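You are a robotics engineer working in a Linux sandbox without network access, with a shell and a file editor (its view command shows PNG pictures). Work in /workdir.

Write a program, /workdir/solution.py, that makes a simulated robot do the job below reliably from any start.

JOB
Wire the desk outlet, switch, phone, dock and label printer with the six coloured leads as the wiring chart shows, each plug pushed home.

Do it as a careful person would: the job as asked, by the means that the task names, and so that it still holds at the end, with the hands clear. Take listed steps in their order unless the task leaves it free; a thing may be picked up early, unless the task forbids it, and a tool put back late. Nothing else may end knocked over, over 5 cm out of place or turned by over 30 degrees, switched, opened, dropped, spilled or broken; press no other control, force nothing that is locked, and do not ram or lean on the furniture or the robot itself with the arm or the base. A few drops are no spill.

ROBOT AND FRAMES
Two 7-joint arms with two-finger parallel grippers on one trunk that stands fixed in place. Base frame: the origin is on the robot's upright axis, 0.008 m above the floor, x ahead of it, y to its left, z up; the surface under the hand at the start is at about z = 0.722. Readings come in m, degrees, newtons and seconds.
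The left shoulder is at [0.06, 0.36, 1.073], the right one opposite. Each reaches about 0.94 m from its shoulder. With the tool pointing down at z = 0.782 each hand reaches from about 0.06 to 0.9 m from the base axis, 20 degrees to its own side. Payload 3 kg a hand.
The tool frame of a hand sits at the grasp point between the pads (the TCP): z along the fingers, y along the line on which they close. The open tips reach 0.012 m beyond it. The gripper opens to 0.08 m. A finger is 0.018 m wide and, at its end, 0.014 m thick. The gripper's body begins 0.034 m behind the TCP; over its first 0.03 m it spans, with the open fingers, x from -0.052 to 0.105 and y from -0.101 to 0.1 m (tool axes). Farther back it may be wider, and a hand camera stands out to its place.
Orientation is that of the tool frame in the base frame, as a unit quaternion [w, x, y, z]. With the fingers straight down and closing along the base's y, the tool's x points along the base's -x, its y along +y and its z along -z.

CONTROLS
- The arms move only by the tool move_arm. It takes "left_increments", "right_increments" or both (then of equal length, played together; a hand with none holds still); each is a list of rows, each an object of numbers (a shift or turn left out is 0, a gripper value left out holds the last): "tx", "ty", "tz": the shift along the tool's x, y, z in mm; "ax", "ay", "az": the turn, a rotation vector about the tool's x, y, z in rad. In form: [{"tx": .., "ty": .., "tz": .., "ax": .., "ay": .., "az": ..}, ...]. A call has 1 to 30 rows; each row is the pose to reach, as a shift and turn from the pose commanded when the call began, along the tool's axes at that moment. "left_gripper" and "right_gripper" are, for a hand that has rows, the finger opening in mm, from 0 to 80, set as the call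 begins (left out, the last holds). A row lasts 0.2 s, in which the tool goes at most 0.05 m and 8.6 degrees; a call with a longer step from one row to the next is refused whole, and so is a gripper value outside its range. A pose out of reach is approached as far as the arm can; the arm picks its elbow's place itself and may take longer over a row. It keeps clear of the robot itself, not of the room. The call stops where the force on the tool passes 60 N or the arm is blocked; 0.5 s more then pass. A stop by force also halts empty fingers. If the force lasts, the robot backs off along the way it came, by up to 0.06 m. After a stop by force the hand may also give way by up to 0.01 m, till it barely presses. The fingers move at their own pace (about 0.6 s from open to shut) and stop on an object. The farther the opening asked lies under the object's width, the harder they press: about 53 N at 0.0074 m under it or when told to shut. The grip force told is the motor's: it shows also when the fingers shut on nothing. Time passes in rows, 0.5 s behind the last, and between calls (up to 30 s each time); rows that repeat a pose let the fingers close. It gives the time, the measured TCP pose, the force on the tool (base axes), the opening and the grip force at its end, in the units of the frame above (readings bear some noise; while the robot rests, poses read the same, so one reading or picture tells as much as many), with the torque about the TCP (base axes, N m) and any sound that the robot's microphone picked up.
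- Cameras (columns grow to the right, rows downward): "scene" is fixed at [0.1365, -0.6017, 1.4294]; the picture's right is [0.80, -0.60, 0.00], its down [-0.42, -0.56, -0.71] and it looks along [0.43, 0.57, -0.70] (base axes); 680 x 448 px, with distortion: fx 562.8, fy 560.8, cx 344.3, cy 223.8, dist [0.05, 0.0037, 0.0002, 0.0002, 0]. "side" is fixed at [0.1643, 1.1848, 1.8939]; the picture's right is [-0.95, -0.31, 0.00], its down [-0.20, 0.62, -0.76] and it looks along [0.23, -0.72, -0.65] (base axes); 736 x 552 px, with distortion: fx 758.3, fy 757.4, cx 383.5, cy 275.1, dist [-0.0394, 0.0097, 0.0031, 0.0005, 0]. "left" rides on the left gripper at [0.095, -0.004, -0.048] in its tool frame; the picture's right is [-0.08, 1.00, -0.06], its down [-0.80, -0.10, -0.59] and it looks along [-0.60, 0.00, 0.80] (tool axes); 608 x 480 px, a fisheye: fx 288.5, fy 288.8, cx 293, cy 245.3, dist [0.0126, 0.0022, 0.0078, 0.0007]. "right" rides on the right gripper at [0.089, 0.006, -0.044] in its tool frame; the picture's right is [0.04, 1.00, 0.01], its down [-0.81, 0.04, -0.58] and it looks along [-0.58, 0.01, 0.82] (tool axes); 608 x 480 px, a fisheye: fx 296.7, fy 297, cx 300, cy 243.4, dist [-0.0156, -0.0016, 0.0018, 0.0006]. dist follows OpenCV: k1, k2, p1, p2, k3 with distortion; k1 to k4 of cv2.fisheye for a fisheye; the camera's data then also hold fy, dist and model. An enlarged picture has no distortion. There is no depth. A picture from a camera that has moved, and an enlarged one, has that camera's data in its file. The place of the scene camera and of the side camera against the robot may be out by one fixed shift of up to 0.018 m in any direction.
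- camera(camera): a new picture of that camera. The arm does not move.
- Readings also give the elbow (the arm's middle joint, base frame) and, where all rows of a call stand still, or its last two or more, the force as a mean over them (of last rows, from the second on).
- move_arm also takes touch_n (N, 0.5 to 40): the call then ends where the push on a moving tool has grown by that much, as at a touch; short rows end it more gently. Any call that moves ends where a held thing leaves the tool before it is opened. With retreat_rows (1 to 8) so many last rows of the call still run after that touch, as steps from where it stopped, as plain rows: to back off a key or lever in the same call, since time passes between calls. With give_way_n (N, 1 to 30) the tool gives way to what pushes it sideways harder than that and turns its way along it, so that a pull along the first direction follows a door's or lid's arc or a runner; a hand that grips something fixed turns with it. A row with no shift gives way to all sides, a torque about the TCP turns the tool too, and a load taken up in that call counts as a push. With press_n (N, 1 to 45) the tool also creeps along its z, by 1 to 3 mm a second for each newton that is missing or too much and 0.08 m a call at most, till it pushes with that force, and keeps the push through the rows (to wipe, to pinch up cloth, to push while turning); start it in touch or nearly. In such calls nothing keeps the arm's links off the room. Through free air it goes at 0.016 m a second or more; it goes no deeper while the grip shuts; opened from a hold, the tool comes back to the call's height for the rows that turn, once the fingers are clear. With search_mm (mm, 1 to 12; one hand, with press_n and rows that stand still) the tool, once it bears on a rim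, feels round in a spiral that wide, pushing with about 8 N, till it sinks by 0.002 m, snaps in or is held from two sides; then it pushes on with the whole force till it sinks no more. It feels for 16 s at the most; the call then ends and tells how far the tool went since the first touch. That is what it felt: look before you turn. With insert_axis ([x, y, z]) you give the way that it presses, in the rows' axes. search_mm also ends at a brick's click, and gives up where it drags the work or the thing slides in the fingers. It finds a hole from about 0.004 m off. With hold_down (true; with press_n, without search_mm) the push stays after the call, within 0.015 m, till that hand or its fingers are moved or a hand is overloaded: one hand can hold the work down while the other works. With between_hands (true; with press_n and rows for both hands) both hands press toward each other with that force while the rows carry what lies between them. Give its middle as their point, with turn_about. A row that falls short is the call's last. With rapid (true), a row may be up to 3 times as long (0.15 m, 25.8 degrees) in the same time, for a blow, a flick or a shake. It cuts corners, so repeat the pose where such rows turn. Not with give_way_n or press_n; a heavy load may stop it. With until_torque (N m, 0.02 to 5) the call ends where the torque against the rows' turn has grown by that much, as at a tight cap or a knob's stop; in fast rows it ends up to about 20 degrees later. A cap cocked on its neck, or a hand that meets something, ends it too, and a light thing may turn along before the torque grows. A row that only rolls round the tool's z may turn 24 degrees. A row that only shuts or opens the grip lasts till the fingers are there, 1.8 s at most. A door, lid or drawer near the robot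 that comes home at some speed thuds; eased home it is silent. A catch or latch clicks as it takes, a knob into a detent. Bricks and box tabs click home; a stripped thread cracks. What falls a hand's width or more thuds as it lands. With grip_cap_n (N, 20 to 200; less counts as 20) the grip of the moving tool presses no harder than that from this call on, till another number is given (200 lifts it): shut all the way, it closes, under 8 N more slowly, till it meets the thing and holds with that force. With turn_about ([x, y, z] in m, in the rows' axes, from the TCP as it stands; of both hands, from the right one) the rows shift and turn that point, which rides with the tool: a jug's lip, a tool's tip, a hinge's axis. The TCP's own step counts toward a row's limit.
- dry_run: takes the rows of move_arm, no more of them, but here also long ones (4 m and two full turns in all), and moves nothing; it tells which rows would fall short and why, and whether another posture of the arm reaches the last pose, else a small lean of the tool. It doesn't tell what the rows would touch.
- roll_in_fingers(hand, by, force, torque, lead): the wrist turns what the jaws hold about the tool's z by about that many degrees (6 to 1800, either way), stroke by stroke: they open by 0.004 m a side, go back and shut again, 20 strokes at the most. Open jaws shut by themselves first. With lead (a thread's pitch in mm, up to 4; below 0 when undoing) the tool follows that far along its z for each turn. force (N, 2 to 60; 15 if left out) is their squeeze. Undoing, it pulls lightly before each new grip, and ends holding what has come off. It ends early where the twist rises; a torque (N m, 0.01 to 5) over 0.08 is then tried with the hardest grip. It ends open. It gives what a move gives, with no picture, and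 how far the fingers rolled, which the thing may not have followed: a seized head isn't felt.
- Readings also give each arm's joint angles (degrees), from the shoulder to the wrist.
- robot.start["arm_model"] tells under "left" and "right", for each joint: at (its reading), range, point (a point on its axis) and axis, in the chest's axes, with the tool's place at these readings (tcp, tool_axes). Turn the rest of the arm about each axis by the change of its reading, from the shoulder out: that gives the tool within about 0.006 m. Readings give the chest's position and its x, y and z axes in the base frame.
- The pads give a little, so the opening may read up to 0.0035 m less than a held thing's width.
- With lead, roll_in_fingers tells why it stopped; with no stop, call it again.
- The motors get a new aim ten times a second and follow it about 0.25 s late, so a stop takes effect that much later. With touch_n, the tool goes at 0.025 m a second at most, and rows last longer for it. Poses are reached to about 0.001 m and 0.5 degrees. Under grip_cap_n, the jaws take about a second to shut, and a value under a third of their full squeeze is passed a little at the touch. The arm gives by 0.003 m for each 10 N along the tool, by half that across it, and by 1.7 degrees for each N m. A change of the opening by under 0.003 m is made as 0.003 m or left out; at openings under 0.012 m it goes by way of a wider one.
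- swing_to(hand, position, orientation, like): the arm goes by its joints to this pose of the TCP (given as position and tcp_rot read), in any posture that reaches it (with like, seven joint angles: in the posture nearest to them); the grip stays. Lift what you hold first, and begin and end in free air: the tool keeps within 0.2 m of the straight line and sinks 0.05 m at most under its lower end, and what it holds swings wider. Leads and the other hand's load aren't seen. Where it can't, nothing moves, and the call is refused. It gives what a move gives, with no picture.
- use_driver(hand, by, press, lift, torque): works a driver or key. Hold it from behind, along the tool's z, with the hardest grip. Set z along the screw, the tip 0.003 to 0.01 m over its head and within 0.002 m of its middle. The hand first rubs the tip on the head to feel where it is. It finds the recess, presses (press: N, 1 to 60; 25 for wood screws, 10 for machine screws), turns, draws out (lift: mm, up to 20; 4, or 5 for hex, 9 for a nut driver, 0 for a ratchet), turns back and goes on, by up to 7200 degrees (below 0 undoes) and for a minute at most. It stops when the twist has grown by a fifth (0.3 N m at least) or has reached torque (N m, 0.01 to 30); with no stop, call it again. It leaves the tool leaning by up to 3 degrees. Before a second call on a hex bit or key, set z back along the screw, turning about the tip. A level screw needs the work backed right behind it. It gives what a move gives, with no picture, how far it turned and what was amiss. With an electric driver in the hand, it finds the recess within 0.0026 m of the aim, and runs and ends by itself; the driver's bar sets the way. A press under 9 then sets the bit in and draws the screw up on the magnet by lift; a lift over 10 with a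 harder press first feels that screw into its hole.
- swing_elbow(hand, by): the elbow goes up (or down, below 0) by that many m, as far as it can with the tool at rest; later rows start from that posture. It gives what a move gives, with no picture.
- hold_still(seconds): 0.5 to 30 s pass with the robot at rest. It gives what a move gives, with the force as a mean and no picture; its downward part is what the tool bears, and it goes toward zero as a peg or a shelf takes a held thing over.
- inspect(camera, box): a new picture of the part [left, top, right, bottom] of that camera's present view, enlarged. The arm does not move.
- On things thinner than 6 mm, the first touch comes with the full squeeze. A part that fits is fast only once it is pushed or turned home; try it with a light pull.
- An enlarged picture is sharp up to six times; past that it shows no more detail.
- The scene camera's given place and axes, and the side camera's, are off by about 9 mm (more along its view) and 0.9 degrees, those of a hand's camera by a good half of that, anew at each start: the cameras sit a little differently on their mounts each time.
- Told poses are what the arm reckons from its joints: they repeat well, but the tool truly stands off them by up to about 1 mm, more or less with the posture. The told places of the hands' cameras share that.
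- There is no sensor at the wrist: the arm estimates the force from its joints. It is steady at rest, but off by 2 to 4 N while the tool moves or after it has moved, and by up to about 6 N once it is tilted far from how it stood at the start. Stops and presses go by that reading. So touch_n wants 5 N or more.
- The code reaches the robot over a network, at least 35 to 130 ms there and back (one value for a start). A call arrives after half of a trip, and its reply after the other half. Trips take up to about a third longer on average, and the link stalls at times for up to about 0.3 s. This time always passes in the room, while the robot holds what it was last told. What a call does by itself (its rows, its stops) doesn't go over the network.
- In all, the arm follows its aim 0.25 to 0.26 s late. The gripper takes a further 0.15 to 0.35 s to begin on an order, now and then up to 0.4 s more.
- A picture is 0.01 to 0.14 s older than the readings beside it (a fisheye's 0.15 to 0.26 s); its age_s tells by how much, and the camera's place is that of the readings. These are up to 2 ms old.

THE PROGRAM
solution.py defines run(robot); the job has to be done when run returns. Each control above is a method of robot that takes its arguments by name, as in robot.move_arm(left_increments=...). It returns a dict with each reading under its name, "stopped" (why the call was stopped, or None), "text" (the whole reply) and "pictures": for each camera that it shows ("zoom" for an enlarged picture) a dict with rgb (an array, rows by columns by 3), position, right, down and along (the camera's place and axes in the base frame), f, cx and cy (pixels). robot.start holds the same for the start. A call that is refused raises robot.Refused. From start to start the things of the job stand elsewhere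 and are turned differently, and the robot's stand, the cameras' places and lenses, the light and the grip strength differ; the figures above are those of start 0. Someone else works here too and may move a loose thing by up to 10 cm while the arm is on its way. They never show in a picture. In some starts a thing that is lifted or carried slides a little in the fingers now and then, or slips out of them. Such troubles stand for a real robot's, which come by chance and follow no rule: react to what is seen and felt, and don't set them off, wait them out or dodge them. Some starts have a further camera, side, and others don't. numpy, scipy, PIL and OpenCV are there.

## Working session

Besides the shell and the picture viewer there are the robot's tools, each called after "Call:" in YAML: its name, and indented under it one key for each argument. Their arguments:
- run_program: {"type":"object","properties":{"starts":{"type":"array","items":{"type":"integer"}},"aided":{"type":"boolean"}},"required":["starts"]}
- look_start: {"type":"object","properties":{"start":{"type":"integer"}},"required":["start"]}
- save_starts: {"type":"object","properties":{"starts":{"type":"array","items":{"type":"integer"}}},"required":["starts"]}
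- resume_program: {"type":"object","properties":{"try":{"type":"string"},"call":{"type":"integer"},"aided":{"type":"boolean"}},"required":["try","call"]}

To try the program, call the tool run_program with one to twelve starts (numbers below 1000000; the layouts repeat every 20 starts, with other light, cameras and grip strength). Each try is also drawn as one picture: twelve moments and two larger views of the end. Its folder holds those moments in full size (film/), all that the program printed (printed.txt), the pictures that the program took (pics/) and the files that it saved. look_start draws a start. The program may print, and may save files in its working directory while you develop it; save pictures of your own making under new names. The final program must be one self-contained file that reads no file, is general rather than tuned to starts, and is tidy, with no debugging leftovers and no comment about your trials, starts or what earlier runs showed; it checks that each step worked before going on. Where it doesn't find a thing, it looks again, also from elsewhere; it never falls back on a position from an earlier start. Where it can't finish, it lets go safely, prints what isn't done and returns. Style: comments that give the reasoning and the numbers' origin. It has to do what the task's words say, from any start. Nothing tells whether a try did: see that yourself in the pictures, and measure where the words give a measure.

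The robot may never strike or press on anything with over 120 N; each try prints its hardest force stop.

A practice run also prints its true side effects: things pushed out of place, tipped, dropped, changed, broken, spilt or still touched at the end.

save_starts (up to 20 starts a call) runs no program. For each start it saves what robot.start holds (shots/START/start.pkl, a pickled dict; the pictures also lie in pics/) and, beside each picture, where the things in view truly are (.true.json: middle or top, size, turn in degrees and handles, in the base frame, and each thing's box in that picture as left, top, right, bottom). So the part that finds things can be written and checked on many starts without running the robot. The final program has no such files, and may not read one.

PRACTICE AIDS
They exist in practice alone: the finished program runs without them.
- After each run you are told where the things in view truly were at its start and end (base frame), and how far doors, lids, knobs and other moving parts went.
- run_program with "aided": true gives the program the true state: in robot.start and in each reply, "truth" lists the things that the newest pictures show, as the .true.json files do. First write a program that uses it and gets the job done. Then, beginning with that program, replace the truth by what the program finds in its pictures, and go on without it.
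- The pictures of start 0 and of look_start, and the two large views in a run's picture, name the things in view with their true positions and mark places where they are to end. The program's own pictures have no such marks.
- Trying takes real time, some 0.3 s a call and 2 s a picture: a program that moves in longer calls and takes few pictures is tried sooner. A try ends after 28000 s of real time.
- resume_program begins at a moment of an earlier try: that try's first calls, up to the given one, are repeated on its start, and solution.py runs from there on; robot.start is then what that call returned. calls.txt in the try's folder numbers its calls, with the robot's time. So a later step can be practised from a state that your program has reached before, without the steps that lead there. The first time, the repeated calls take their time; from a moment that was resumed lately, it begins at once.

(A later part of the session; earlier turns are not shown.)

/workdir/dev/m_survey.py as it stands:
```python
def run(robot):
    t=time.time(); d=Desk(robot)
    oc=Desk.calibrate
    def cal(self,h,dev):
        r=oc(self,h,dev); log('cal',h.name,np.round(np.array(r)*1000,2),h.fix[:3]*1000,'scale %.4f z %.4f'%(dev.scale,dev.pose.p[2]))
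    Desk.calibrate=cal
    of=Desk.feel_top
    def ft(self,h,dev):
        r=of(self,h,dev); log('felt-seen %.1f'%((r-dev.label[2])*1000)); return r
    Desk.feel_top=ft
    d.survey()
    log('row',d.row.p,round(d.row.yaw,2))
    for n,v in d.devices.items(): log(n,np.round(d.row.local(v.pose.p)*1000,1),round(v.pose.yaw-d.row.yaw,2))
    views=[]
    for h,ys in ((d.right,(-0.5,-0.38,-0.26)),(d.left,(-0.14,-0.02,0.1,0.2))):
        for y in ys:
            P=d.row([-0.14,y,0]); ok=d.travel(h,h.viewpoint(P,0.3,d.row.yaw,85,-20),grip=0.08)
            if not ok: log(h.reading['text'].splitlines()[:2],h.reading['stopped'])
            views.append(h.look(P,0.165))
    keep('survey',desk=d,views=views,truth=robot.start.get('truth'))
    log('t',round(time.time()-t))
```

```bash
cd /workdir && cat src/a_base.py src/m_survey.py
```

```text
"""Wire the desk devices with the six leads as the chart shows.

A socket forgives about a millimetre, and the cameras' told places are off by five to ten. So each hand
first calibrates its camera on the print of a screwed-down device, and all later pictures are the hands' own.
The chart is read, and the two loose devices are eased against the rail that has to take the push.
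Then, plug by plug: find the loose plugs from above, study one and the cords round it from three sides,
take it, see how it sits in the fingers, push it home and measure the gap that is left.
Each choice rests on new pictures, so a plug that has slipped, dropped or been moved simply comes up again.
"""
import itertools
from collections import namedtuple
from contextlib import suppress
from functools import lru_cache

import cv2
import numpy as np
from PIL import Image, ImageDraw, ImageFont
from scipy import ndimage
from scipy.optimize import least_squares
from scipy.spatial import ConvexHull, QhullError, cKDTree
from scipy.spatial.transform import Rotation

MM = 0.001
UP = np.array([0.0, 0.0, 1.0])


class Stuck(Exception):
    """A step that the rest depends on could not be done."""


# ------------------------------------------------------------------ geometry

def turn(axis, degrees):
    return Rotation.from_euler(axis, degrees, degrees=True).as_matrix()


def rotvec(matrix):
    return Rotation.from_matrix(matrix).as_rotvec()


def matrix_of(vector):
    return Rotation.from_rotvec(vector).as_matrix()


def norm(vectors):
    return np.linalg.norm(vectors, axis=-1)


def unit(vectors):
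    return vectors / (norm(vectors)[..., None] + 1e-12)


def heading(vector):
    return float(np.degrees(np.arctan2(vector[1], vector[0])))


def wrap(degrees):
    return (degrees + 180) % 360 - 180


class Pose:
    """A frame: origin p, and its axes as the columns of R."""

    def __init__(self, p=(0, 0, 0), R=np.eye(3)):
        self.p, self.R = np.array(p, float), np.array(R, float)

    def __call__(self, points):
        return np.asarray(points) @ self.R.T + self.p

    def __matmul__(self, other):
        return Pose(self(other.p), self.R @ other.R)

    def local(self, points):
        return (np.asarray(points) - self.p) @ self.R

    def inverse(self):
        return Pose(-self.p @ self.R, self.R.T)

    def shifted(self, by):
        return Pose(self.p + by, self.R)

    def nudged(self, twist):
        """Shifted by twist[:3] and turned by twist[3:], both in its own axes."""
        return self @ Pose(twist[:3], matrix_of(twist[3:6]))

    def twist_to(self, other):
        return np.r_[self.local(other.p), rotvec(self.R.T @ other.R)]

    @property
    def ahead(self):
        return self.R[:, 0]

    @property
    def yaw(self):
        return heading(self.ahead)


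def nearest_on(path, pose):
    """The pose on a path that is nearest to this one, a radian counting as 0.1 m."""
    weights, spots = np.repeat([1, 0.1], 3), []
    for start, end in zip(path, path[1:]):
        way, off = start.twist_to(end) * weights, start.twist_to(pose) * weights
        spots.append(start.nudged(way / weights * np.clip(way @ off / (way @ way + 1e-12), 0, 1)))
    return min(spots, key=lambda spot: norm(spot.twist_to(pose) * weights))


def tool_axes(yaw, lean=0.0, roll=0.0):
    """Fingers down, camera looking along yaw; with lean they point ahead."""
    return turn("z", yaw) @ turn("x", roll) @ turn("y", -lean) @ np.diag([-1.0, 1.0, -1.0])


# ------------------------------------------------------------------ pictures

class Sheet:
    """A pixel grid on a plane, centred on a point; sizes in metres."""

    def __init__(self, centre, right, down, width, height, pixel):
        self.centre, self.pixel = np.array(centre, float), pixel
        self.axes = np.array([right, down], float)
        self.shape = (int(height / pixel) | 1, int(width / pixel) | 1)
        self.middle = np.array([self.shape[1] // 2, self.shape[0] // 2])

    @classmethod
    def level(cls, centre, yaw, width, depth, pixel):
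        """Seen from above, with the direction yaw pointing up the sheet."""
        R = turn("z", yaw)
        return cls(centre, -R[:, 1], -R[:, 0], width, depth, pixel)

    def point(self, uv):
        return self.centre + (np.asarray(uv) - self.middle) * self.pixel @ self.axes

    def uv(self, points):
        return (np.asarray(points) - self.centre) @ self.axes.T / self.pixel + self.middle

    def points(self):
        return self.point(np.dstack(np.indices(self.shape)[::-1]))


class View:
    """A picture with its camera; fix is the calibrated error of the mount."""

    def __init__(self, shot, fix=np.zeros(6)):
        self.shot, self.rgb = shot, np.ascontiguousarray(shot["rgb"])
        u, _, vt = np.linalg.svd(np.array([shot["right"], shot["down"], shot["along"]]).T)
        self.told = Pose(shot["position"], u @ vt)
        self.pose = self.told.nudged(fix)
        self.focal = np.array([shot["f"], shot.get("fy", shot["f"])])
        self.centre = np.array([shot["cx"], shot["cy"]])

    def project(self, points):
        q = self.pose.local(points)
        if self.shot.get("model") == "fisheye":
            off = norm(q[..., :2]) + 1e-12
            angle = np.arctan2(off, q[..., 2])
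            gain = angle * np.polyval(np.r_[self.shot["dist"][::-1], 1], angle ** 2) / off
        else:
            gain = 1 / np.maximum(q[..., 2], 1e-6)
        return self.centre + self.focal * q[..., :2] * gain[..., None]

    def rays(self, uv):
        """Directions of pixels; only asked of enlarged pictures, which have no distortion."""
        xy = (np.asarray(uv) - self.centre) / self.focal
        return unit(np.concatenate([xy, np.ones_like(xy[..., :1])], -1)) @ self.pose.R.T

    def shows(self, points, margin=0):
        uv = self.project(points)
        return np.all((uv >= margin) & (uv <= np.array(self.rgb.shape[1::-1]) - 1 - margin), -1)

    def pixel_at(self, point):
        """Size in metres that a pixel has at this point."""
        return self.pose.local(point)[2] / self.focal[0]

    def flatten(self, sheet, image=None, border=cv2.BORDER_REPLICATE):
        """The picture (or a map made from it) as it lies on a sheet."""
        image = (self.rgb if image is None else image).astype(np.float32)
        shrink = sheet.pixel / max(self.pixel_at(sheet.centre), 1e-4)
        if shrink > 1.3:
            image = cv2.GaussianBlur(image, (0, 0), 0.4 * shrink)
        uv = self.project(sheet.points()).astype(np.float32)
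        return cv2.remap(image, uv[..., 0], uv[..., 1], cv2.INTER_LINEAR, borderMode=border)


def blur(image, sigma):
    return cv2.GaussianBlur(image, (0, 0), sigma)


def peak_of(scores):
    """Best score of a map and its place (u, v), to a fraction of a pixel."""
    _, best, _, (u, v) = cv2.minMaxLoc(scores)
    place = np.array([u, v], float)
    for k, (line, i) in enumerate(((scores[v], u), (scores[:, u], v))):
        if 0 < i < len(line) - 1:
            place[k] += 0.5 * (line[i - 1] - line[i + 1]) / (line[i - 1] - 2 * best + line[i + 1] - 1e-9)
    return best, place


# ------------------------------------------------------------------ the arms

# The finger tips meet a surface with the TCP this far from it.
TIPS = 12.5 * MM
# Across the tool the arm gives by this much for each newton.
GIVE = 0.15 * MM


class Hand:
    """One arm, moved by poses in the base frame, and its camera."""

    def __init__(self, robot, name, reading):
        self.robot, self.name, self.reading = robot, name, reading
        self.side = 1 if name == "left" else -1
        self.shoulder = np.array([0.06, 0.36 * self.side, 1.073])
        self.aim, self.aim_samples = self.pose, 1
        self.fix = np.zeros(6)
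        self.lens = self.glance()
        self.mount = self.pose.inverse() @ self.lens.told
        self.snaps = 0

    @property
    def pose(self):
        w, x, y, z = self.reading[self.name + "_tcp_rot"]
        return Pose(self.reading[self.name + "_position"], Rotation.from_quat([x, y, z, w]).as_matrix())

    @property
    def force(self):
        return np.array(self.reading[self.name + "_ft_force"])

    @property
    def tugged(self):
        """In free air the force reads up to about 6 N."""
        return norm(self.force) > 7.5

    @property
    def opening(self):
        return self.reading[self.name + "_opening"]

    @property
    def twisted(self):
        """Round trips of the tool near the shoulder wind up the upper arm and the forearm, which
        in plain postures are turned by under 50 degrees, till the joints meet their ends."""
        upper_arm, _, forearm = self.reading[self.name + "_joint angles"][2:5]
        return abs(upper_arm) > 60 or abs(forearm) > 90

    def swing(self, goal):
        """Go by the joints to a pose in free air, with the elbow on top and nothing twisted."""
        with suppress(self.robot.Refused):
            self.reading = self.robot.swing_to(hand=self.name, position=goal.p.tolist(), like=[0, 0, 0, 130, 0, 50, 0],
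                                               orientation=np.roll(Rotation.from_matrix(goal.R).as_quat(), 1).tolist())
            self.aim, self.aim_samples = self.pose, 0

    def move(self, *goals, step=0.04, rest=0, grip=None, loaded=False, **options):
        """Go through the goals in rows of `step`; False if stopped or short of reach.

        `loaded` says that the tool may end up pressing on something."""
        path, last = [], self.aim
        for goal in goals:
            twist = last.twist_to(goal)
            degrees_per_row = min(7.5, 2 + 200 * step)
            rows = int(np.ceil(max(norm(twist[:3]) / step, np.degrees(norm(twist[3:])) / degrees_per_row, 1)))
            path += [last.nudged(twist * (k + 1) / rows) for k in range(rows)]
            last = goal
        path += [last] * rest
        if grip is not None:
            options[self.name + "_gripper"] = float(grip / MM)
        if self.tugged and not loaded:
            options.setdefault("touch_n", 12)
        # 22 rows of 7.5 degrees keep the rotation vectors of a call under half a turn.
        touch, first_force = options.get("touch_n"), self.force
        for k in range(0, len(path), 22):
            if touch:
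                # Each call counts its touch from the force at its own start.
                options["touch_n"] = float(max(touch - max(norm(self.force - first_force) - 3, 0), 5))
            if not self._play(path[k:k + 22], options, loaded):
                return False
        return True

    def _play(self, path, options, loaded):
        twists = [self.aim.twist_to(pose) / [MM, MM, MM, 1, 1, 1] for pose in path]
        rows = [dict(zip(("tx", "ty", "tz", "ax", "ay", "az"), map(float, twist))) for twist in twists]
        self.reading = self.robot.move_arm(**{self.name + "_increments": rows}, **options)
        text = self.reading["text"]
        self.snaps += any(line.startswith("heard") and "snap" in line for line in text.splitlines())
        miss = path[-1].twist_to(self.pose)
        if "on the row's line" in text:
            self.aim, self.aim_samples = nearest_on([self.aim, *path], self.pose), 1
            return False
        if self.reading["stopped"] or "out of reach" in text:
            self.aim, self.aim_samples = self.pose, 0
            return False
        self.aim = path[-1]
        if not loaded:
            # Rows count from the commanded pose, which isn't told. Joint friction scatters the
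            # readings round it by half a millimetre, so their running mean recovers it.
            self.aim_samples = 1 if norm(miss[:3]) > 3 * MM else min(self.aim_samples + 1, 12)
            self.aim = self.aim.nudged(miss / self.aim_samples)
        return True

    def press(self, newtons, direction, *goals, **options):
        """Go through the goals while pushing steadily in a direction across the tool, then ease off."""
        self.move(*goals, step=MM, rest=3, loaded=True, press_n=newtons,
                  insert_axis=list(direction @ self.aim.R), **options)
        self.aim, self.aim_samples = Pose(self.pose.p - GIVE * self.force, self.aim.R), 0
        self.relax()

    def relax(self):
        """Aim at where the tool is, so that it stops pushing."""
        self.move(Pose(self.pose.p, self.aim.R), loaded=True)

    def glance(self):
        return View(self.robot.camera(camera=self.name)["pictures"][self.name], self.fix)

    def look(self, point, radius):
        """An enlarged picture of a ball round the point."""
        self.lens.pose = (self.pose @ self.mount).nudged(self.fix)
        size = np.array(self.lens.rgb.shape[1::-1])
        half = min(self.lens.focal[0] * np.arctan2(radius, norm(point - self.lens.pose.p)), size.min() / 2)
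        middle = np.clip(self.lens.project(point), half, size - half)
        box = [int(round(edge)) for edge in np.r_[middle - half, middle + half]]
        return View(self.robot.inspect(camera=self.name, box=box)["pictures"]["zoom"], self.fix)

    def stretch(self, pose):
        """Shoulder to wrist, 0.72 m at most; the wrist lies 0.21 m up the tool and 0.088 m off its axis."""
        x, y, z = pose.local(self.shoulder)
        return np.hypot(z + 0.21, np.hypot(x, y) - 0.088)

    def bearing(self, point):
        return heading(point - self.shoulder)

    def reaches(self, pose):
        """The wrist turns up to 119 degrees to the left of the arm's bearing, and farther to the right."""
        return self.stretch(pose) < 0.705 and -120 < wrap(heading(-pose.ahead) - self.bearing(pose.p)) < 105

    def viewpoint(self, point, distance, yaw, elevation, lean, roll=0.0):
        """The tool pose that has the camera look at a point from so far and, as reach allows, so steeply."""
        yaw = min(yaw, self.bearing(point) + 100)
        R, sight = tool_axes(yaw, lean, roll), (turn("z", yaw) @ turn("y", elevation))[:, 0]
        hinge = unit(np.cross(point - self.shoulder, UP))
        for tipped in np.radians(range(0, 37, 3)):
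            pose = Pose(point, matrix_of(hinge * tipped)) @ Pose(-distance * sight - R @ self.mount.p, R)
            if self.stretch(pose) < 0.69:
                break
        return pose


# ------------------------------------------------------------------ getting to know the desk

# The kit's scale, the desk's height and an uncalibrated camera each change how large a print looks.
UNSURE_SIZES = np.arange(0.88, 1.17, 0.02)


class Desk:
    """The hands and what they have found out about the desk."""

    def __init__(self, robot):
        self.robot = robot
        reading = robot.hold_still(seconds=0.5)
        self.left, self.right = self.hands = [Hand(robot, name, reading) for name in ("left", "right")]
        self.devices = {name: Device(name) for name in MODELS}
        # The desk's height as the job states it serves until it has been measured.
        self.row, self.scale, self.wiring, self.active = Pose([0, 0, 0.722]), 1.0, None, self.left

    @property
    def level(self):
        return self.row.p[2]

    def survey(self):
        self.find_switch()
        self.calibrate(self.left, self.devices["SWITCH"])
        self.take_row()
        self.read_wiring()
        for name in ("OUTLET", "PHONE"):
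            self.locate(self.left, self.devices[name])
        self.calibrate(self.right, self.devices["DOCK"])
        self.locate(self.right, self.devices["PRINTER"])
        # The line through the outer screwed-down devices gives the row's direction to 0.1 degrees.
        axes = turn("z", heading(self.devices["OUTLET"].pose.p - self.devices["DOCK"].pose.p) - 90)
        self.row = Pose(self.row.p, axes)
        self.scale = (self.devices["SWITCH"].scale + self.devices["DOCK"].scale) / 2
        for device in self.devices.values():
            device.scale = self.scale
            if not device.model.loose:
                device.pose = Pose(device.pose.p, axes)

    def take_row(self):
        """The screwed-down switch gives the frame of the row, in which the others are sought."""
        switch = self.devices["SWITCH"]
        self.row, self.scale = switch.pose, switch.scale
        for device in self.devices.values():
            device.scale = self.scale
            device.pose = Pose(self.row([0, device.model.place * MM, 0]), self.row.R)

    def find_switch(self):
        """The switch is the one large blue thing; its print confirms it."""
        switch = self.devices["SWITCH"]
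        sheet = Sheet.level([0.65, 0, self.level + switch.model.height * MM], 0, 1.4, 0.8, 3 * MM)
        for place in (None, (0.42, 0.2, 1.08), (0.35, 0.35, 1.05), (0.45, 0.13, 1.0)):
            for hand in self.hands:
                if place:
                    hand.move(Pose(np.multiply(place, [1, hand.side, 1]), tool_axes(0)), rest=3)
                top = hand.glance().flatten(sheet, border=cv2.BORDER_CONSTANT) + 3
                hue, saturation = hue_and_saturation(top / np.median(top[top.sum(2) > 60], 0))
                blue = (abs(wrap(hue - HUES["blue"])) < 30) & (saturation > 0.3)
                _, place_on_sheet = peak_of(blur(blue.astype(np.float32), 8))
                spot = sheet.point(place_on_sheet)
                switch.pose = Pose(spot - [0.02, 0, switch.model.height * MM])
                if switch.search(hand.look(spot, 0.11), 0.05, 36, UNSURE_SIZES):
                    return self.take_row()
        raise Stuck("the switch was not found")

    def park(self, hand):
        """Take a hand up and out of the other's way, and there undo any twist of its arm."""
        goal = Pose([0.47, 0.55 * hand.side, 1.0], tool_axes(0))
        if self.rise(hand):
            there = norm(hand.aim.p - goal.p) < 0.02 or hand.move(goal, rest=1)
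            if (hand.twisted or not there) and not hand.tugged:
                hand.swing(goal)

    def raised(self, pose):
        """High enough for the fingers to pass over the printer's lid, which is 0.10 m high."""
        return pose.shifted(UP * max(self.level + 0.135 - pose.p[2], 0))

    def rise(self, hand):
        """Lift a hand out from among the leads; True once it is over the devices.

        A taut loop of cord can cling to the fingers, and drops off as they give way to its pull.
        An arm with a joint at its end gains only some 5 mm a call."""
        for _ in range(25):
            if hand.tugged:
                hand.move(hand.aim.shifted(0.03 * unit(hand.force * [1, 1, 0.3])), step=5 * MM, touch_n=15)
            if hand.aim.p[2] > self.level + 0.125 or hand.move(self.raised(hand.aim), step=0.01, touch_n=8):
                return True
        return False

    def travel(self, hand, goal, grip):
        """Move an empty hand by a way that passes over the devices, and feel its way down from there."""
        self.park(self.left if hand is self.right else self.right)
        if hand.twisted:
            self.park(hand)
        if not self.rise(hand):
            raise Stuck(f"the {hand.name} hand is caught")
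        self.active, over = hand, self.raised(goal)
        # A wide turn of the wrist goes by way of its middle, not round the back.
        way = [Pose(hand.aim.p, tool_axes(0))] if abs(wrap(hand.aim.yaw - over.yaw)) > 120 else []
        if over.p[2] < goal.p[2] + 0.01:
            return hand.move(*way, goal, rest=3, grip=grip)
        return hand.move(*way, over, grip=grip) and hand.move(goal, step=5 * MM, rest=3, touch_n=10)

    def spot(self, hand, device, sizes=(1.0,)):
        """Find a device by its top, from one side after the other; gives the picture."""
        for yaw, elevation in ((0, 62), (25, 55), (-25, 55), (0, 45)):
            self.travel(hand, hand.viewpoint(device.label, 0.26, self.row.yaw + yaw, elevation, 0), grip=0.08)
            if device.search(hand.look(device.label, 0.17), 0.11, 54, sizes):
                view = hand.look(device.label, 0.08)
                if device.search(view, 0.01, 3, sizes):
                    return view
        raise Stuck(f"the {device.name.lower()} was not found")

    def locate(self, hand, device):
        device.fit([device.sight(self.spot(hand, device), device.top)], "xyt")

    def calibrate(self, hand, device):
        if not any(self.try_calibration(hand, device) for _ in range(3)):
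            raise Stuck(f"the {hand.name} camera could not be calibrated")

    def try_calibration(self, hand, device):
        """The camera sits some 5 mm off its told place. Views of one fixed print, with the wrist
        turned about all three axes, give that error, and then the desk's height and the scale."""
        self.spot(hand, device, UNSURE_SIZES)
        views = []
        for distance, yaw, elevation, lean, roll in (
                (0.25, 0, 60, 0, 0), (0.2, 60, 55, 0, 0), (0.22, 0, 55, 0, 24), (0.2, -60, 55, 0, 0),
                (0.22, 0, 55, 0, -24), (0.22, 0, 70, -18, 0), (0.2, 0, 38, 24, 0), (0.18, 28, 38, 8, 0),
                (0.18, -28, 38, 8, 0), (0.17, 0, 42, 0, 0)):
            hand.move(hand.viewpoint(device.label, distance, device.pose.yaw + yaw, elevation, lean, roll), rest=4)
            views.append(hand.look(device.at(8, 0, 45), 0.08))
        height, sizes = None, UNSURE_SIZES
        for _ in range(2):
            views = [View(view.shot, hand.fix) for view in views]
            sightings = [device.sight(view, device.top) for view in views if device.search(view, 0.02, 3, sizes)]
            if sum(len(marks) > 2 for _, _, marks in sightings) < 7:
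                return False
            fix, miss = fit_mount(sightings, height)
            trace("mount", hand.name, fix * np.repeat([1000, 57.3], 3), miss / MM, len(sightings))
            if miss > MM:
                return False
            hand.fix = fix
            device.fit([(View(view.shot, fix), face, marks) for view, face, marks in sightings], "xyzts")
            height, sizes = height or self.feel_top(hand, device), (1.0,)
            if height is None:
                return False
        low = [View(view.shot, hand.fix) for view in views[-4:]]
        sightings = [device.sight(view, face) for view in low for face in (device.top, device.front)]
        return device.fit(sightings, "xyzts") < MM

    def feel_top(self, hand, device):
        """The height of a device's top, by a light touch of the shut fingers on its print."""
        # Turned to the right, the gripper's body stays off the taller neighbour on that side.
        for lean in np.radians([0, 8, 16, 24]):
            tips = TIPS * np.cos(lean) + 6.5 * MM * np.sin(lean)
            on_top = Pose(device.label + tips * UP, tool_axes(device.pose.yaw - 30, np.degrees(lean)))
            if hand.stretch(on_top) < 0.69:
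                break
        hand.move(on_top.shifted(0.05 * UP), step=0.02, grip=NEARLY_SHUT, rest=4)
        free = (hand.move(on_top.shifted(9 * MM * UP), step=5 * MM, rest=2, touch_n=7)
                and hand.move(on_top.shifted(-10 * MM * UP), step=MM, touch_n=7, loaded=True))
        height = hand.pose.p[2] - tips
        hand.move(on_top.shifted(0.05 * UP), rest=3)
        return None if free else height

    def read_wiring(self):
        axes = self.row.R @ turn("y", 25) @ [[0, 0, 1], [-1, 0, 0], [0, -1, 0]]
        plane = Pose(self.row([0.215, -0.155, 0.252]), axes)
        for hand, yaw, elevation in ((self.left, -10, 14), (self.left, 0, 22), (self.right, 10, 14)):
            self.travel(hand, hand.viewpoint(plane.p, 0.42, self.row.yaw + yaw, elevation, 30), grip=0.08)
            self.wiring = read_chart(hand.look(plane.p, 0.31), plane)
            if self.wiring:
                return
        raise Stuck("the wiring chart could not be read")
```

```bash
cd /workdir && sed -n 1,290p src/n_wiring.py
```

```text
# ------------------------------------------------------------------ watching the work

class Watcher(Desk):
    """Keeps track of the devices, of what is in their sockets and of the loose plugs.

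    An `end` is a lead's socket, as (device name, port index)."""

    def __init__(self, robot):
        super().__init__(robot)
        # For each end that has its plug in it, how far that stands out.
        self.gaps = {}
        # By colour, points of the cords as last seen from above.
        self.threads = {}

    @property
    def colours(self):
        return {end: colour for colour, ends in self.wiring.items() for end in ends}

    def is_home(self, end):
        """A plug that hasn't passed its detent stands out by 2.5 mm and more."""
        return self.gaps.get(end, np.inf) < 1.2 * MM

    def seat(self, end, gap=0.0):
        """The pose of a plug in this socket."""
        return self.devices[end[0]].socket(end[1]) @ Pose([-BODY / 2 * self.scale * MM - gap, 0, 0])

    def seated(self, but=None):
        return [Plug(self.colours[end], 1.0, self.seat(end, gap)) for end, gap in self.gaps.items() if end != but]

    def solids(self, but=None):
        """What the hand must not meet: desk, devices, what stands on them or holds them, seated plugs."""
        boxes = [(self.row, (-600, 400, -1000, 700, -50, 0))]
        for device in self.devices.values():
            width, depth, height = np.array(device.model[:3]) * self.scale
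            boxes.append((device.pose, (0, depth, -width / 2, width / 2, 0, height)))
            boxes.append((device.pose, np.array(EXTRAS.get(device.name, SCREW_TAB)) * self.scale))
        return Boxes(boxes + [(plug.pose, (-18, 13, -8, 8, -7, 7)) for plug in self.seated(but)])

    def nearer_hand(self, *points):
        axes = tool_axes(self.row.yaw, 8)
        return min(self.hands, key=lambda hand: max(hand.stretch(Pose(point, axes)) for point in points))

    def view_from(self, hand, point, radius, distance, yaw, elevation):
        """A picture of a ball round the point; yaw counts from the row's direction."""
        # With the fingers straight down the camera looks 54 degrees down; a lean keeps steep views in its picture.
        lean = min(72 - elevation, 5)
        self.travel(hand, hand.viewpoint(point, distance, self.row.yaw + yaw, elevation, lean), grip=0.08)
        return hand.look(point, radius)

    def measure(self, hand, device):
        """A device's pose as this hand sees it from close by, and what is in its sockets."""
        for _ in range(3):
            front = device.at(0, 0, 42)
            views = [self.view_from(hand, front, 0.088, 0.19, wrap(device.pose.yaw - self.row.yaw) + yaw, 50)
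                     for yaw in (-25, 25)]
            if device.search(views[0], 0.02, 9):
                sightings = [device.sight(view, face) for view in views for face in (device.top, device.front)]
                if all(marks for _, _, marks in sightings[::2]) and device.fit(sightings) < 0.6 * MM:
                    break
            device.pose = Pose([*device.pose.p[:2], self.level], device.pose.R)
            self.locate(hand, device)
        else:
            raise Stuck(f"the {device.name.lower()} could not be measured")
        device.seen_by = hand
        for end in [end for end in self.colours if end[0] == device.name]:
            fits = [fit_plug(views, self.colours[end], self.scale, self.seat(end, gap * MM), (2.5, 0.5, 0.8, 3, 3, 2),
                             bands=(1.5, 1.0, 0.6), nose=False) for gap in (0, 4, 8)]
            score, pose = max(fits, key=lambda fit: fit[0])
            off = self.seat(end).local(pose.p)
            self.gaps.pop(end, None)
            if score > GOOD_FIT and norm(off[1:]) < 4 * MM:
                self.gaps[end] = -off[0]
            trace("gap", end[1], score, off / MM)
        trace("measure", device.name, hand.name, self.row.local(device.pose.p) / MM, wrap(device.pose.yaw - self.row.yaw), views=views, desk=self, name=device.name)

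    def overview(self, yaw, elevation):
        """By colour, what look like loose plugs from above, the likeliest first."""
        # The leads lie within 0.45 m to either side of the row's middle.
        stations = sorted((0.14, -0.14, -0.42), reverse=self.active is self.left)
        middles = [self.row([-0.14, y, 7 * MM]) for y in stations]
        views = [self.view_from(self.nearer_hand(middle), middle, 0.19, 0.33, yaw, elevation) for middle in middles]
        sheets = [Sheet.level(middle, self.row.yaw, 0.36, 0.32, 1.25 * MM) for middle in middles]
        self.threads = {colour: np.concatenate([cord_points(view, sheet, colour) for view, sheet in zip(views, sheets)])
                        for colour in LEADS}
        found = {colour: self.loose_plugs(colour, views, sheets) for colour, ends in self.wiring.items()
                 if not all(end in self.gaps for end in ends)}
        trace("scan", views=views, middles=middles, plugs=[plug for plugs in found.values() for plug in plugs[:3]], desk=self)
        return found

    def loose_plugs(self, colour, views, sheets):
        seated, solids, plugs = self.seated(), self.solids(), []
        guesses = [plug for view, sheet in zip(views, sheets) for plug in guess_plugs(view, sheet, colour, self.scale)
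                   if all(norm(np.cross(other.pose.p - view.pose.p, unit(plug.pose.p - view.pose.p))) > 9 * MM
                          for other in seated if other.colour == colour or colour not in HUES)]
        for plug in sorted(guesses, key=lambda plug: -plug.score):
            apart = all(norm(plug.pose.p - other.pose.p) > 11 * MM for other in plugs)
            if apart and solids.depth_of(plug.pose.p[None]) < 0:
                plugs.append(plug)
        known = [plug for plug in seated + plugs if plug.colour == colour and plug.score > SURE_GUESS]
        if len(known) == 1:
            # A plug that other cords lie across is found at the end of its own cord.
            cord = self.cord_of(known[0])
            if len(cord) > 40:
                plugs.append(Plug(colour, SURE_GUESS, cord[-3]))
        return sorted(plugs, key=lambda plug: -plug.score)

    def cord_of(self, plug):
        return follow_cord(self.threads[plug.colour], cord_start(plug, self.scale, self.level + 7 * MM))

    def left_first(self, one, other):
        """A lead's plugs in the order in which its loop, traced half way from each, runs anticlockwise."""
        way = (one.pose, *self.cord_of(one)[:40], *self.cord_of(other)[39::-1], other.pose)
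        loop = np.array([spot.p for spot in way])
        return (one, other) if np.cross(loop, np.roll(loop, -1, 0))[:, 2].sum() > 0 else (other, one)

    def study(self, hand, point):
        """The loose plugs and all cords round a point, from three close views."""
        one_side, above, other_side = (self.view_from(hand, point, 0.08, 0.23, yaw, elevation)
                                       for yaw, elevation in ((-50, 54), (0, 84), (50, 54)))
        views = [above, one_side, other_side]
        middle, seated, solids = np.r_[point[:2], self.level + 7 * MM], self.seated(), self.solids()
        sheet = Sheet.level(middle, self.row.yaw, 0.19, 0.19, 1.25 * MM)
        plugs = [plug for plug in find_plugs(views, sheet, LEADS, self.scale, self.level)
                 if solids.depth_of(plug.pose.p[None]) < -2 * MM]
        sheet = Sheet.level(middle, self.row.yaw, 0.14, 0.14, MM)
        cords = {colour: points[solids.depth_of(points + 2 * MM * UP) < -3 * MM]
                 for colour, points in carve_cords(views, sheet, plugs + seated, self.scale, self.level).items()}
        trace("study", views=views, plugs=plugs, cords=cords, point=point, desk=self)
        return plugs, cords

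    def clutter(self, plugs, cords):
        return np.concatenate([*cords.values(), *(part for plug in plugs for part in plug_points(plug, self.scale))])

    def free_place(self, end):
        """The pose for a plug on the emptiest patch of desk before a socket."""
        across = self.row.local(self.seat(end).p)[1]
        places = box_points([-0.19, max(across - 0.1, -0.5), 7 * MM], [-0.09, min(across + 0.1, 0.2), 7 * MM], 0.01)
        room = cKDTree(np.concatenate(list(self.threads.values()))).query(self.row(places), 6)[0][:, -1]
        return self.row @ Pose(places[np.argmax(np.minimum(room, 0.035) - 0.1 * abs(places[:, 1] - across))])


# ------------------------------------------------------------------ the wiring

def times_among(plugs, plug):
    return sum(other.colour == plug.colour and norm((other.pose.p - plug.pose.p)[:2]) < 0.015 for other in plugs)


class Wirer(Watcher):
    """Takes the plugs to their sockets, one after the other."""

    def __init__(self, robot):
        super().__init__(robot)
        # The plugs, as they lay, with which something has gone wrong.
        self.setbacks = []
        # Supposed plugs that a closer look didn't find.
        self.phantoms = []
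        # Twelve plugs, with nearly six attempts to spare for each.
        self.attempts = iter(range(80))

    def back_up(self, device):
        """The phone and the printer slide more easily than a plug goes in, so the rail behind them
        has to hold them: two fingers ease them square against it. True if that had to be done."""
        if not device.model.loose or device.backed_at and np.all(
                abs(device.backed_at.twist_to(device.pose)[[0, 5]]) < [3 * MM, np.radians(2)]):
            return False
        hand = self.nearer_hand(device.pose.p)
        # The phone belongs between switch and dock, the printer beyond the dock.
        beside = (("DOCK", 1), ("SWITCH", -1)) if device.name == "PHONE" else (("DOCK", -1.5), ("DOCK", -1))
        slot = [self.row.local(self.devices[name].at(0, side * (MODELS[name].width + device.model.width + 8) / 2, 0))[1]
                for name, side in beside]
        self.measure(hand, device)
        # Their feet mostly hold them with under 15 N, but can with over 30 N.
        for newtons in (15, 21, 28, 36, 40, 40):
            before = device.pose
            across = np.clip(self.row.local(device.at(device.model.depth / 2, 0, 0))[1], *slot)
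            square = self.row @ Pose([(RAIL - device.model.depth) * self.scale * MM, across, before.p[2] - self.level])
            start, opening = before @ Pose([-8 * MM, 0, 0]), device.model.width * 0.55 * MM
            # A low push doesn't tip the device; at 38 mm the hand still clears plugs that lie on the desk.
            for height in range(38, 70, 5):
                fingers = Pose([-13 * MM, 0, height * MM], tool_axes(0, 24))
                if hand_boxes(start @ fingers, opening).gap_to(self.solids()) > 3 * MM:
                    break
            if self.travel(hand, start @ fingers, grip=opening):
                hand.move(square @ fingers, square @ Pose([6 * MM, 0, 0]) @ fingers,
                          step=40 / newtons * MM, touch_n=newtons, loaded=True)
                trace("pushed", device.name, hand.force)
                front = (hand.pose @ fingers.inverse()).p
                device.pose = Pose([*front[:2], before.p[2]], turn("z", heading(-hand.pose.ahead)))
                hand.move(hand.aim.shifted(-0.01 * device.pose.ahead), step=0.01)
            self.measure(hand, device)
            left_over = device.pose.twist_to(square)
            if abs(left_over[0]) < 4 * MM and abs(left_over[5]) < np.radians(1.5):
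                break
        device.backed_at = device.pose
        return True

    # -------------------------------------------------------------- handling

    def sidle(self, hand, grasp):
        """Get to just over a grasp by way of its entry; False if the fingers met something firm."""
        over = Pose([*grasp.pose.p[:2], grasp.entry.p[2]], grasp.pose.R)
        return (hand.move(grasp.entry @ Pose([0, 0, -0.03]), step=0.01, rest=4, grip=NEARLY_SHUT)
                and hand.move(grasp.entry, over, step=4 * MM, touch_n=9)
                and hand.move(rest=4, grip=grasp.opening))

    def take(self, hand, grasp):
        """Go down from over a grasp and shut; True if something of its width is in the fingers."""
        if grasp.entry and not self.sidle(hand, grasp):
            self.let_go(hand, hand.opening)
            return False
        if not hand.move(grasp.pose, step=4 * MM, rest=2, touch_n=9):
            trace("touched", hand.pose.local(grasp.pose.p) / MM, hand.force)
            if norm(hand.pose.p - grasp.pose.p) > 4 * MM:
                self.let_go(hand, grasp.opening)
                return False
            hand.move(hand.aim @ Pose([0, 0, -MM]))
        hand.move(rest=3, grip=0.0, loaded=True)
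        trace("gripped", hand.opening / MM, grasp.width / MM, hand.force)
        # The pads give by about 1 mm; a cord caught beside a plug adds 3 mm.
        if abs(hand.opening + MM - grasp.width) > (1.4 * MM if grasp.width > 2 * CORD * MM else 3 * MM):
            self.let_go(hand, grasp.opening)
            return False
        return True

    def let_go(self, hand, opening):
        hand.move(rest=3, grip=opening, loaded=True)
        hand.move(hand.aim @ Pose([0, 0, -0.045]), step=0.01, touch_n=10)

    def pick(self, hand, plug, grasp):
        """The plug's pose in the tool's frame, or None if it isn't in the fingers."""
        if not self.travel(hand, grasp.pose @ Pose([0, 0, -0.04]), grip=grasp.opening):
            return None
        pose = upright(plug, self.scale)[0]
        view = hand.look(pose.p, 0.04)
        score, now = fit_plug([view], plug.colour, self.scale, plug.pose, (2, 2, 0.3, 2, 1, 4))
        moved = pose.local(now.p)
        trace("hover", score, moved / MM, views=[view], plugs=[plug._replace(pose=now, score=score)], desk=self)
        if score < 0.4 or abs(moved[0]) > 4 * MM or abs(moved[1]) > 3 * MM:
            return None
        if not self.take(hand, grasp._replace(pose=grasp.pose.shifted(pose.R[:, 1] * moved[1]))):
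            return None
        return as_gripped(hand.pose, pose)

    def carry(self, hand, goal, *first, via=()):
        """Take what is held through the `first` poses, then over the other plugs and clear of the devices to a pose."""
        solids, start = self.solids(), (hand.aim, *first)[-1]
        if start.p[2] < self.level + 0.05:
            start = start @ Pose([0, 0, -0.02])
        for height in self.level + np.arange(0.06, 0.14, 0.01):
            high = [pose.shifted(UP * max(height - pose.p[2], 0)) for pose in (start, *via, goal)]
            way = [one.nudged(one.twist_to(other) * part)
                   for one, other in zip(high, high[1:]) for part in np.linspace(0, 1, 20)]
            if all(hand_boxes(pose, 0.04).gap_to(solids) > 6 * MM for pose in way):
                break
        return hand.move(*first, start, *high, goal, step=5 * MM, rest=3, touch_n=12)

    def carry_nose_first(self, hand, goal):
        """A loop that a plug has been lifted through clings to its boot while it pulls from the side.
        With the nose turned away from the pull, it slides down the cord instead."""
        side = -np.sign(hand.force @ self.row.R[:, 1])
        onward, turned = side * self.row.R[:, 1], turn("z", 60 * side) @ goal.R
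        trace("nosefirst", side, hand.force)
        return self.carry(hand, goal, hand.aim.shifted(-0.015 * onward),
                          via=[Pose(hand.aim.p - 0.015 * onward, turned),
                               Pose(goal.p + 0.04 * onward - 0.03 * self.row.ahead, turned)])

    def put_down(self, hand, held, end):
        """Lay what is held on a free patch of the desk."""
        if hand.opening > MM:
            # The plug is to point at the devices, as far as the wrist allows.
            wrist = heading(-hand.aim.ahead) - wrap((hand.aim @ held).yaw - self.row.yaw)
            place = self.free_place(end) @ Pose(R=turn("z", np.clip(wrist, -90, 90) - wrist))
            goal = place @ held.inverse()
            goal.p[2] = max(goal.p[2], self.level + TIPS + 4 * MM)
            if not self.carry(hand, goal, hand.aim.shifted(-0.02 * self.row.ahead)):
                # A cord may have come taut, which a way down toward the sockets slackens.
                height = max(hand.aim.p[2] - self.level - 0.02, 0)
                hand.move(hand.aim.shifted(height * (self.row.ahead - UP)), step=4 * MM, touch_n=12)
        self.let_go(hand, hand.opening + 10 * MM)

    def draw_out(self, hand, plug, end, plugs, cords):
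        """Pull a plug that the fingers can't get at into the open by its cord."""
        clutter, solids = self.clutter(plugs, cords), self.solids()
        cord = follow_cord(cords[plug.colour], cord_start(plug, self.scale))
        if len(cord) < 4:
            return
        pinch = plan_pinch(hand, cord, self.level, solids, clutter)
        if not pinch or pinch.crowding > 1.5:
```

```bash
cd /workdir && sed -n 290,540p src/n_wiring.py
```

```text
        if not pinch or pinch.crowding > 1.5:
            plugs, cords = self.study(hand, cord[-1]([0.03, 0, 0]))
            cord += follow_cord(cords[plug.colour], cord[-1])[1:]
            pinch = plan_pinch(hand, cord[:-3] or cord, self.level, solids, np.r_[clutter, self.clutter(plugs, cords)])
        trace("pinch", len(cord), pinch and (pinch.cost, pinch.crowding), cord=cord, pinch=pinch)
        if (pinch and self.travel(hand, pinch.pose @ Pose([0, 0, -0.04]), grip=pinch.opening)
                and self.take(hand, pinch)):
            spot = min(cord, key=lambda spot: norm((spot.p - pinch.pose.p)[:2]))
            away = unit(unit(spot.ahead * [1, 1, 0]) - self.row.ahead)
            hand.move(hand.aim.shifted(0.03 * away + 6 * MM * UP), step=4 * MM, touch_n=10)
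            along = heading(-hand.aim.ahead * np.sign(hand.aim.ahead @ spot.ahead))
            overhang = min(norm(spot.p - plug.pose.p), 0.06)
            lead = Pose(pinch.pose([0, 0, 4 * MM]), turn("z", along)) @ Pose([overhang, 0, 0])
            self.put_down(hand, pinch.pose.inverse() @ lead, end)

    def roll_flat(self, hand, pose):
        """Roll a plug that its twisted cord has tipped on edge like a pencil, under the shut fingers."""
        yaw, _, roll = Rotation.from_matrix(pose.R).as_euler("ZYX", degrees=True)
        on_top = Pose(pose.p + (TIPS + 10 * MM) * UP, tool_axes(yaw))
        way = np.sign(roll) * 0.018 * turn("z", yaw)[:, 1]
        if (all(hand_boxes(spot, 0).gap_to(self.solids()) > 3 * MM for spot in (on_top, on_top.shifted(way)))
                and self.travel(hand, on_top.shifted(0.015 * UP), grip=0.0)
                and not hand.move(on_top.shifted(-0.012 * UP), step=MM, touch_n=6, loaded=True)):
            hand.move(hand.aim.shifted(way), step=MM, press_n=7)
            # Let up slowly, it doesn't spring back over its edge.
            hand.move(hand.aim.shifted(0.012 * UP), step=MM)

    # -------------------------------------------------------------- plugging in

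    def present(self, hand, colour, held, end, *first):
        """Bring the held plug's nose before its socket; gives its pose in the hand and its seat as seen there."""
        device, seat = self.devices[end[0]], self.seat(end)
        nose = SHAPES[LEADS[colour]].nose * self.scale * MM
        # Low enough for the camera to look over the plug at the whole mouth.
        eye, gap = held.local(hand.mount.p), nose + 22 * MM
        drop = min((eye[2] - 7 * MM) / (BODY / 2 * MM - eye[0]) * gap - 15 * MM, 0)
        goal = seat @ Pose([-gap, 0, drop]) @ held.inverse()
        if not (self.carry(hand, goal, *first) or hand.opening > MM and self.carry_nose_first(hand, goal)):
            return None
        view = hand.look(hand.pose(held([0.01, 0, 0.004])), 0.028)
        score, held = fit_held(view, hand.pose, colour, self.scale, held)
        trace("held", score, views=[view], plugs=[Plug(colour, score, hand.pose @ held)], desk=self, tool=hand.pose, held=held)
        mouth = device.sight(view, device.front)[2].get(len(device.across) + end[1])
        if mouth is not None:
            socket = device.socket(end[1])
            eye, ray = socket.local(view.pose.p), view.rays(mouth) @ socket.R
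            seat = seat @ Pose((eye - ray * eye[0] / ray[0]) * [0, 1, 1])
            trace("mouth", (eye - ray * eye[0] / ray[0]) / MM)
        if score < 0.3 or hand_boxes(seat @ held.inverse(), hand.opening).gap_to(self.solids(end)) < -MM:
            return None
        # The joints' friction leaves the hand half a millimetre off its aim, which is trimmed on the way.
        trim = np.zeros(3)
        for gap in nose + np.array([9, 5, 2]) * MM:
            if not hand.move(seat @ Pose(trim - [gap, 0, 0]) @ held.inverse(), step=2.5 * MM, rest=3, touch_n=10):
                break
            trim -= 0.8 * seat.local((hand.pose @ held)([BODY / 2 * MM + nose, 0, 0])) * [0, 1, 1]
        return (held, seat) if seat.local((hand.pose @ held).p)[0] > -nose - 6 * MM else None

    def push_home(self, hand, end, held, seat):
        """Push the plug in; True if it is far enough in to be let go."""
        nose, snaps = SHAPES[LEADS[self.colours[end]]].nose * self.scale * MM, hand.snaps
        mouth = seat @ Pose([BODY / 2 * self.scale * MM, 0, 0])

        def gap():
            return -seat.local((hand.pose @ held).p)[0]

        def push(newtons):
            way = gap() + 2 * newtons * GIVE + 5 * MM
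            hand.move(hand.aim.shifted(way * seat.ahead), step=MM, touch_n=newtons, loaded=True)
            trace("push", newtons, seat.local((hand.pose @ held).p) / MM, hand.force @ seat.R, hand.snaps - snaps)
            hand.relax()

        def rock(newtons, degrees=6):
            # A nose that has wedged askew slides on when the plug is rocked about the mouth.
            tilts = degrees * np.array([[0, 0], [1, 0], [-1, 0], [0, 0.5], [0, -0.5], [0, 0]])
            hinged = mouth.inverse() @ hand.aim
            hand.press(newtons, seat.ahead,
                       *(mouth @ Pose(R=turn("y", pitch) @ turn("z", yaw)) @ hinged for pitch, yaw in tilts))
            trace("rock", newtons, seat.local((hand.pose @ held).p) / MM, hand.force @ seat.R, hand.snaps - snaps)

        # A nose that has found the mouth slides half way in under 10 N; the detent takes up to 42 N.
        push(10)
        if gap() > 0.72 * nose:
            hand.press(20, seat.ahead, search_mm=4)
            trace("search", 20, seat.local((hand.pose @ held).p) / MM, hand.force @ seat.R, hand.snaps - snaps)
            if gap() > nose - 2 * MM:
                return False
        for shove, newtons in ((push, 28), (rock, 30), (push, 40), (rock, 44)):
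            # A plug that was in its socket already may not snap again, but its gap is known well.
            if hand.snaps > snaps or end in self.gaps and gap() < 0.6 * MM:
                break
            shove(newtons)
        # The snap comes up to 1.6 mm before the end.
        rock(25, degrees=3)
        return hand.snaps > snaps or gap() < nose / 2

    def plug_in(self, hand, plug, end, grasp, covered):
        """Take a plug to its socket and push it home, or else lay it down again."""
        held = self.pick(hand, plug, grasp)
        if not held:
            return
        # A cord that lies over the nose would be carried along, so the plug first backs out from under it.
        first = [hand.aim.shifted(-0.025 * (hand.aim @ held).ahead * [1, 1, 0] + 3 * MM * UP)] if covered else []
        ready = (held, self.seat(end)) if end in self.gaps else self.present(hand, plug.colour, held, end, *first)
        if ready and self.push_home(hand, end, *ready):
            self.let_go(hand, hand.opening + 9 * MM)
        else:
            self.put_down(hand, held, end)
        self.measure(hand, self.devices[end[0]])

    # -------------------------------------------------------------- the order of work

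    def hand_for(self, plug, end):
        """The nearer hand that reaches both a plug and its socket; the other gets a turn after setbacks."""
        poses = [Pose(pose.p, tool_axes(pose.yaw, 15)) for pose in (plug.pose, self.seat(end))]
        able = sorted((hand for hand in self.hands if all(map(hand.reaches, poses))),
                      key=lambda hand: max(map(hand.stretch, poses)))
        return able[times_among(self.setbacks, plug) // 3 % len(able)] if able else self.nearer_hand(plug.pose.p)

    def choices(self, found):
        """(cost, plug, end) for what could be done next."""
        for end in self.gaps:
            if not self.is_home(end):
                plug = Plug(self.colours[end], 1.0, self.seat(end, self.gaps[end]))
                yield 4 * times_among(self.setbacks, plug) - 5, plug, end
        jobs = []
        for colour, plugs in found.items():
            ends = [end for end in self.wiring[colour] if end not in self.gaps]
            plugs = [plug for plug in plugs if times_among(self.phantoms, plug) < (1 if plug.score < SURE_GUESS else 3)]
            if len(plugs) >= len(ends) == 2:
                # The lead's left plug goes to its left socket, or the cord would be twisted.
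                plugs = self.left_first(*plugs[:2])
            jobs += zip(plugs, ends)
        for plug, end in jobs:
            yield self.reluctance(plug, end, [job for job in jobs if job[1] != end]), plug, end

    def reluctance(self, plug, end, other_jobs):
        """How much speaks against taking this plug next; one setback with it counts 4."""
        seat, ends = self.seat(end), self.wiring[plug.colour]
        last = any(other in self.gaps for other in ends)
        # Plugs that gave trouble or show poorly wait, as do new leads and those whose other plug is hidden.
        cost = 4 * times_among(self.setbacks, plug) + 40 * max(0.62 - plug.score, 0) + 3 * norm(plug.pose.p - seat.p)
        if not last:
            cost += 1 + 4 * all(other.colour != plug.colour for other, _ in other_jobs)
        loop = Pose(np.mean([self.seat(other).p for other in ends], 0), self.row.R)
        for other, its_end in other_jobs:
            x, y, _ = seat.local(other.pose.p)
            # A plug that lies before the socket would end under this one or its cord.
            cost += 4 * ramp(x, -0.16, -0.06) * ramp(abs(y), 0.05, 0.025)
            if other.colour == plug.colour:
                # Of a lead's two plugs that one goes first which needn't pass the other.
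                cost += 5 * ramp(y if end == ends[0] else -y, -0.03, 0.01)
            elif last and norm(self.seat(its_end).p - loop.p) > 0.15:
                # A lead's loop is some 0.15 m long; once closed, it tethers a plug under it that has farther to go.
                x, y, _ = loop.local(other.pose.p)
                cost += 4 * ramp(x, -0.22, -0.18) * ramp(abs(y) - norm(seat.p - loop.p), 0.03, 0.01)
        return cost

    def attempt(self, rough, end):
        """Deal with one plug; False if nothing was touched, so that the overview still holds."""
        device, hand, troubles = self.devices[end[0]], self.hand_for(rough, end), times_among(self.setbacks, rough)
        if device.seen_by is not hand or device.model.loose or end in self.gaps:
            self.measure(hand, device)
        if self.back_up(device) or self.is_home(end):
            return True
        self.setbacks.append(rough)
        plugs, cords = self.study(hand, rough.pose.p)
        last = any(other in self.gaps for other in self.wiring[rough.colour])
        mine = [plug for plug in plugs if plug.colour == rough.colour
                and norm((plug.pose.p - rough.pose.p)[:2]) < (0.045 if last else 0.02)]
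        if end in self.gaps:
            mine = [rough._replace(pose=self.seat(end, self.gaps[end]))]
        if not mine:
            self.phantoms.append(rough)
            if troubles and rough.score >= SURE_GUESS:
                self.draw_out(hand, rough, end, plugs, cords)
            return rough.score >= SURE_GUESS
        plug = min(mine, key=lambda plug: norm(plug.pose.p - rough.pose.p))
        clutter = self.clutter([other for other in plugs if other is not plug], cords)
        pose = upright(plug, self.scale)[0]
        x, y, z = pose.local(clutter).T
        covered = np.sum((x > 0) & (x < 0.028) & (abs(y) < 0.01) & (z > 5 * MM)) > 20
        clutter = clutter[(np.hypot(y, z) > 6 * MM) & (np.hypot(x, y) < 0.05)]
        grasp = plan_grasp(hand, plug, self.scale, self.seat(end), self.solids(end), clutter,
                           by_boot=end in self.gaps and troubles % 2 == 1)
        trace("plan", plug.colour, end, hand.name, self.row.local(plug.pose.p) / MM, covered, plug=plug, grasp=grasp, clutter=clutter, desk=self)
        # Fingers nudge aside what is up to 2 mm in their way. A worse place may clear as other leads go;
        # if it doesn't, ever bolder grasps take turns with drawing the plug out by its cord.
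        if grasp and (end in self.gaps or grasp.crowding < (2, 3.5, 1, 5.5, -1)[troubles % 5]):
            self.plug_in(hand, plug, end, grasp, covered)
        elif abs(pose.R[2, 1]) > pose.R[2, 2] and troubles % 2 == 0:
            self.roll_flat(hand, pose)
        elif troubles and end not in self.gaps:
            self.draw_out(hand, plug, end, plugs, cords)
        else:
            return False
        return True

    def wire(self):
        for device in self.devices.values():
            self.back_up(device)
        found = None
        for _ in self.attempts:
            if all(map(self.is_home, self.colours)):
                for device in self.devices.values():
                    self.measure(self.nearer_hand(device.pose.p), device)
                if all(map(self.is_home, self.colours)):
                    return
            for yaw, elevation in ((0, 84), (0, 84), (40, 66), (-40, 66), (0, 55)):
                found = found or self.overview(yaw, elevation)
                choices = list(self.choices(found))
                if choices:
                    break
                found = None
            else:
                raise Stuck("a plug was not found")
            _, plug, end = min(choices, key=lambda choice: choice[0])
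            trace("CHOSE", plug.colour, end)
            if self.attempt(plug, end):
                found = None
            trace("RESULT", plug.colour, end, self.is_home(end))
        raise Stuck("too many attempts failed")

    def stand_clear(self):
        """Set down whatever is still held, and take both hands away from the work."""
        hand = self.active
        if hand.reading[hand.name + "_grip_force"] > 10 and hand.opening > MM:
            hand.move(Pose([*hand.aim.p[:2], self.level + 0.02], hand.aim.R), step=4 * MM, touch_n=8)
            self.let_go(hand, hand.opening + 10 * MM)
        self.park(hand)

    def persist(self, stage):
        """A stage that breaks off, say on a picture from a place that the arm didn't reach, is begun afresh."""
        for _ in range(3):
            try:
                stage()
                return True
            except (Stuck, self.robot.Refused, ValueError, QhullError, cv2.error) as trouble:
                print(f"Broke off: {trouble}.")
                self.stand_clear()
        return False


def run(robot):
    wirer = Wirer(robot)
    if wirer.persist(wirer.survey) and wirer.persist(wirer.wire):
        wirer.stand_clear()
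    missing = [f"{name} {port}" for name, model in MODELS.items() for index, (port, _) in enumerate(model.ports)
               if not wirer.is_home((name, index))]
    print("Not plugged home: " + ", ".join(missing) if missing else "All twelve plugs are home.")
```

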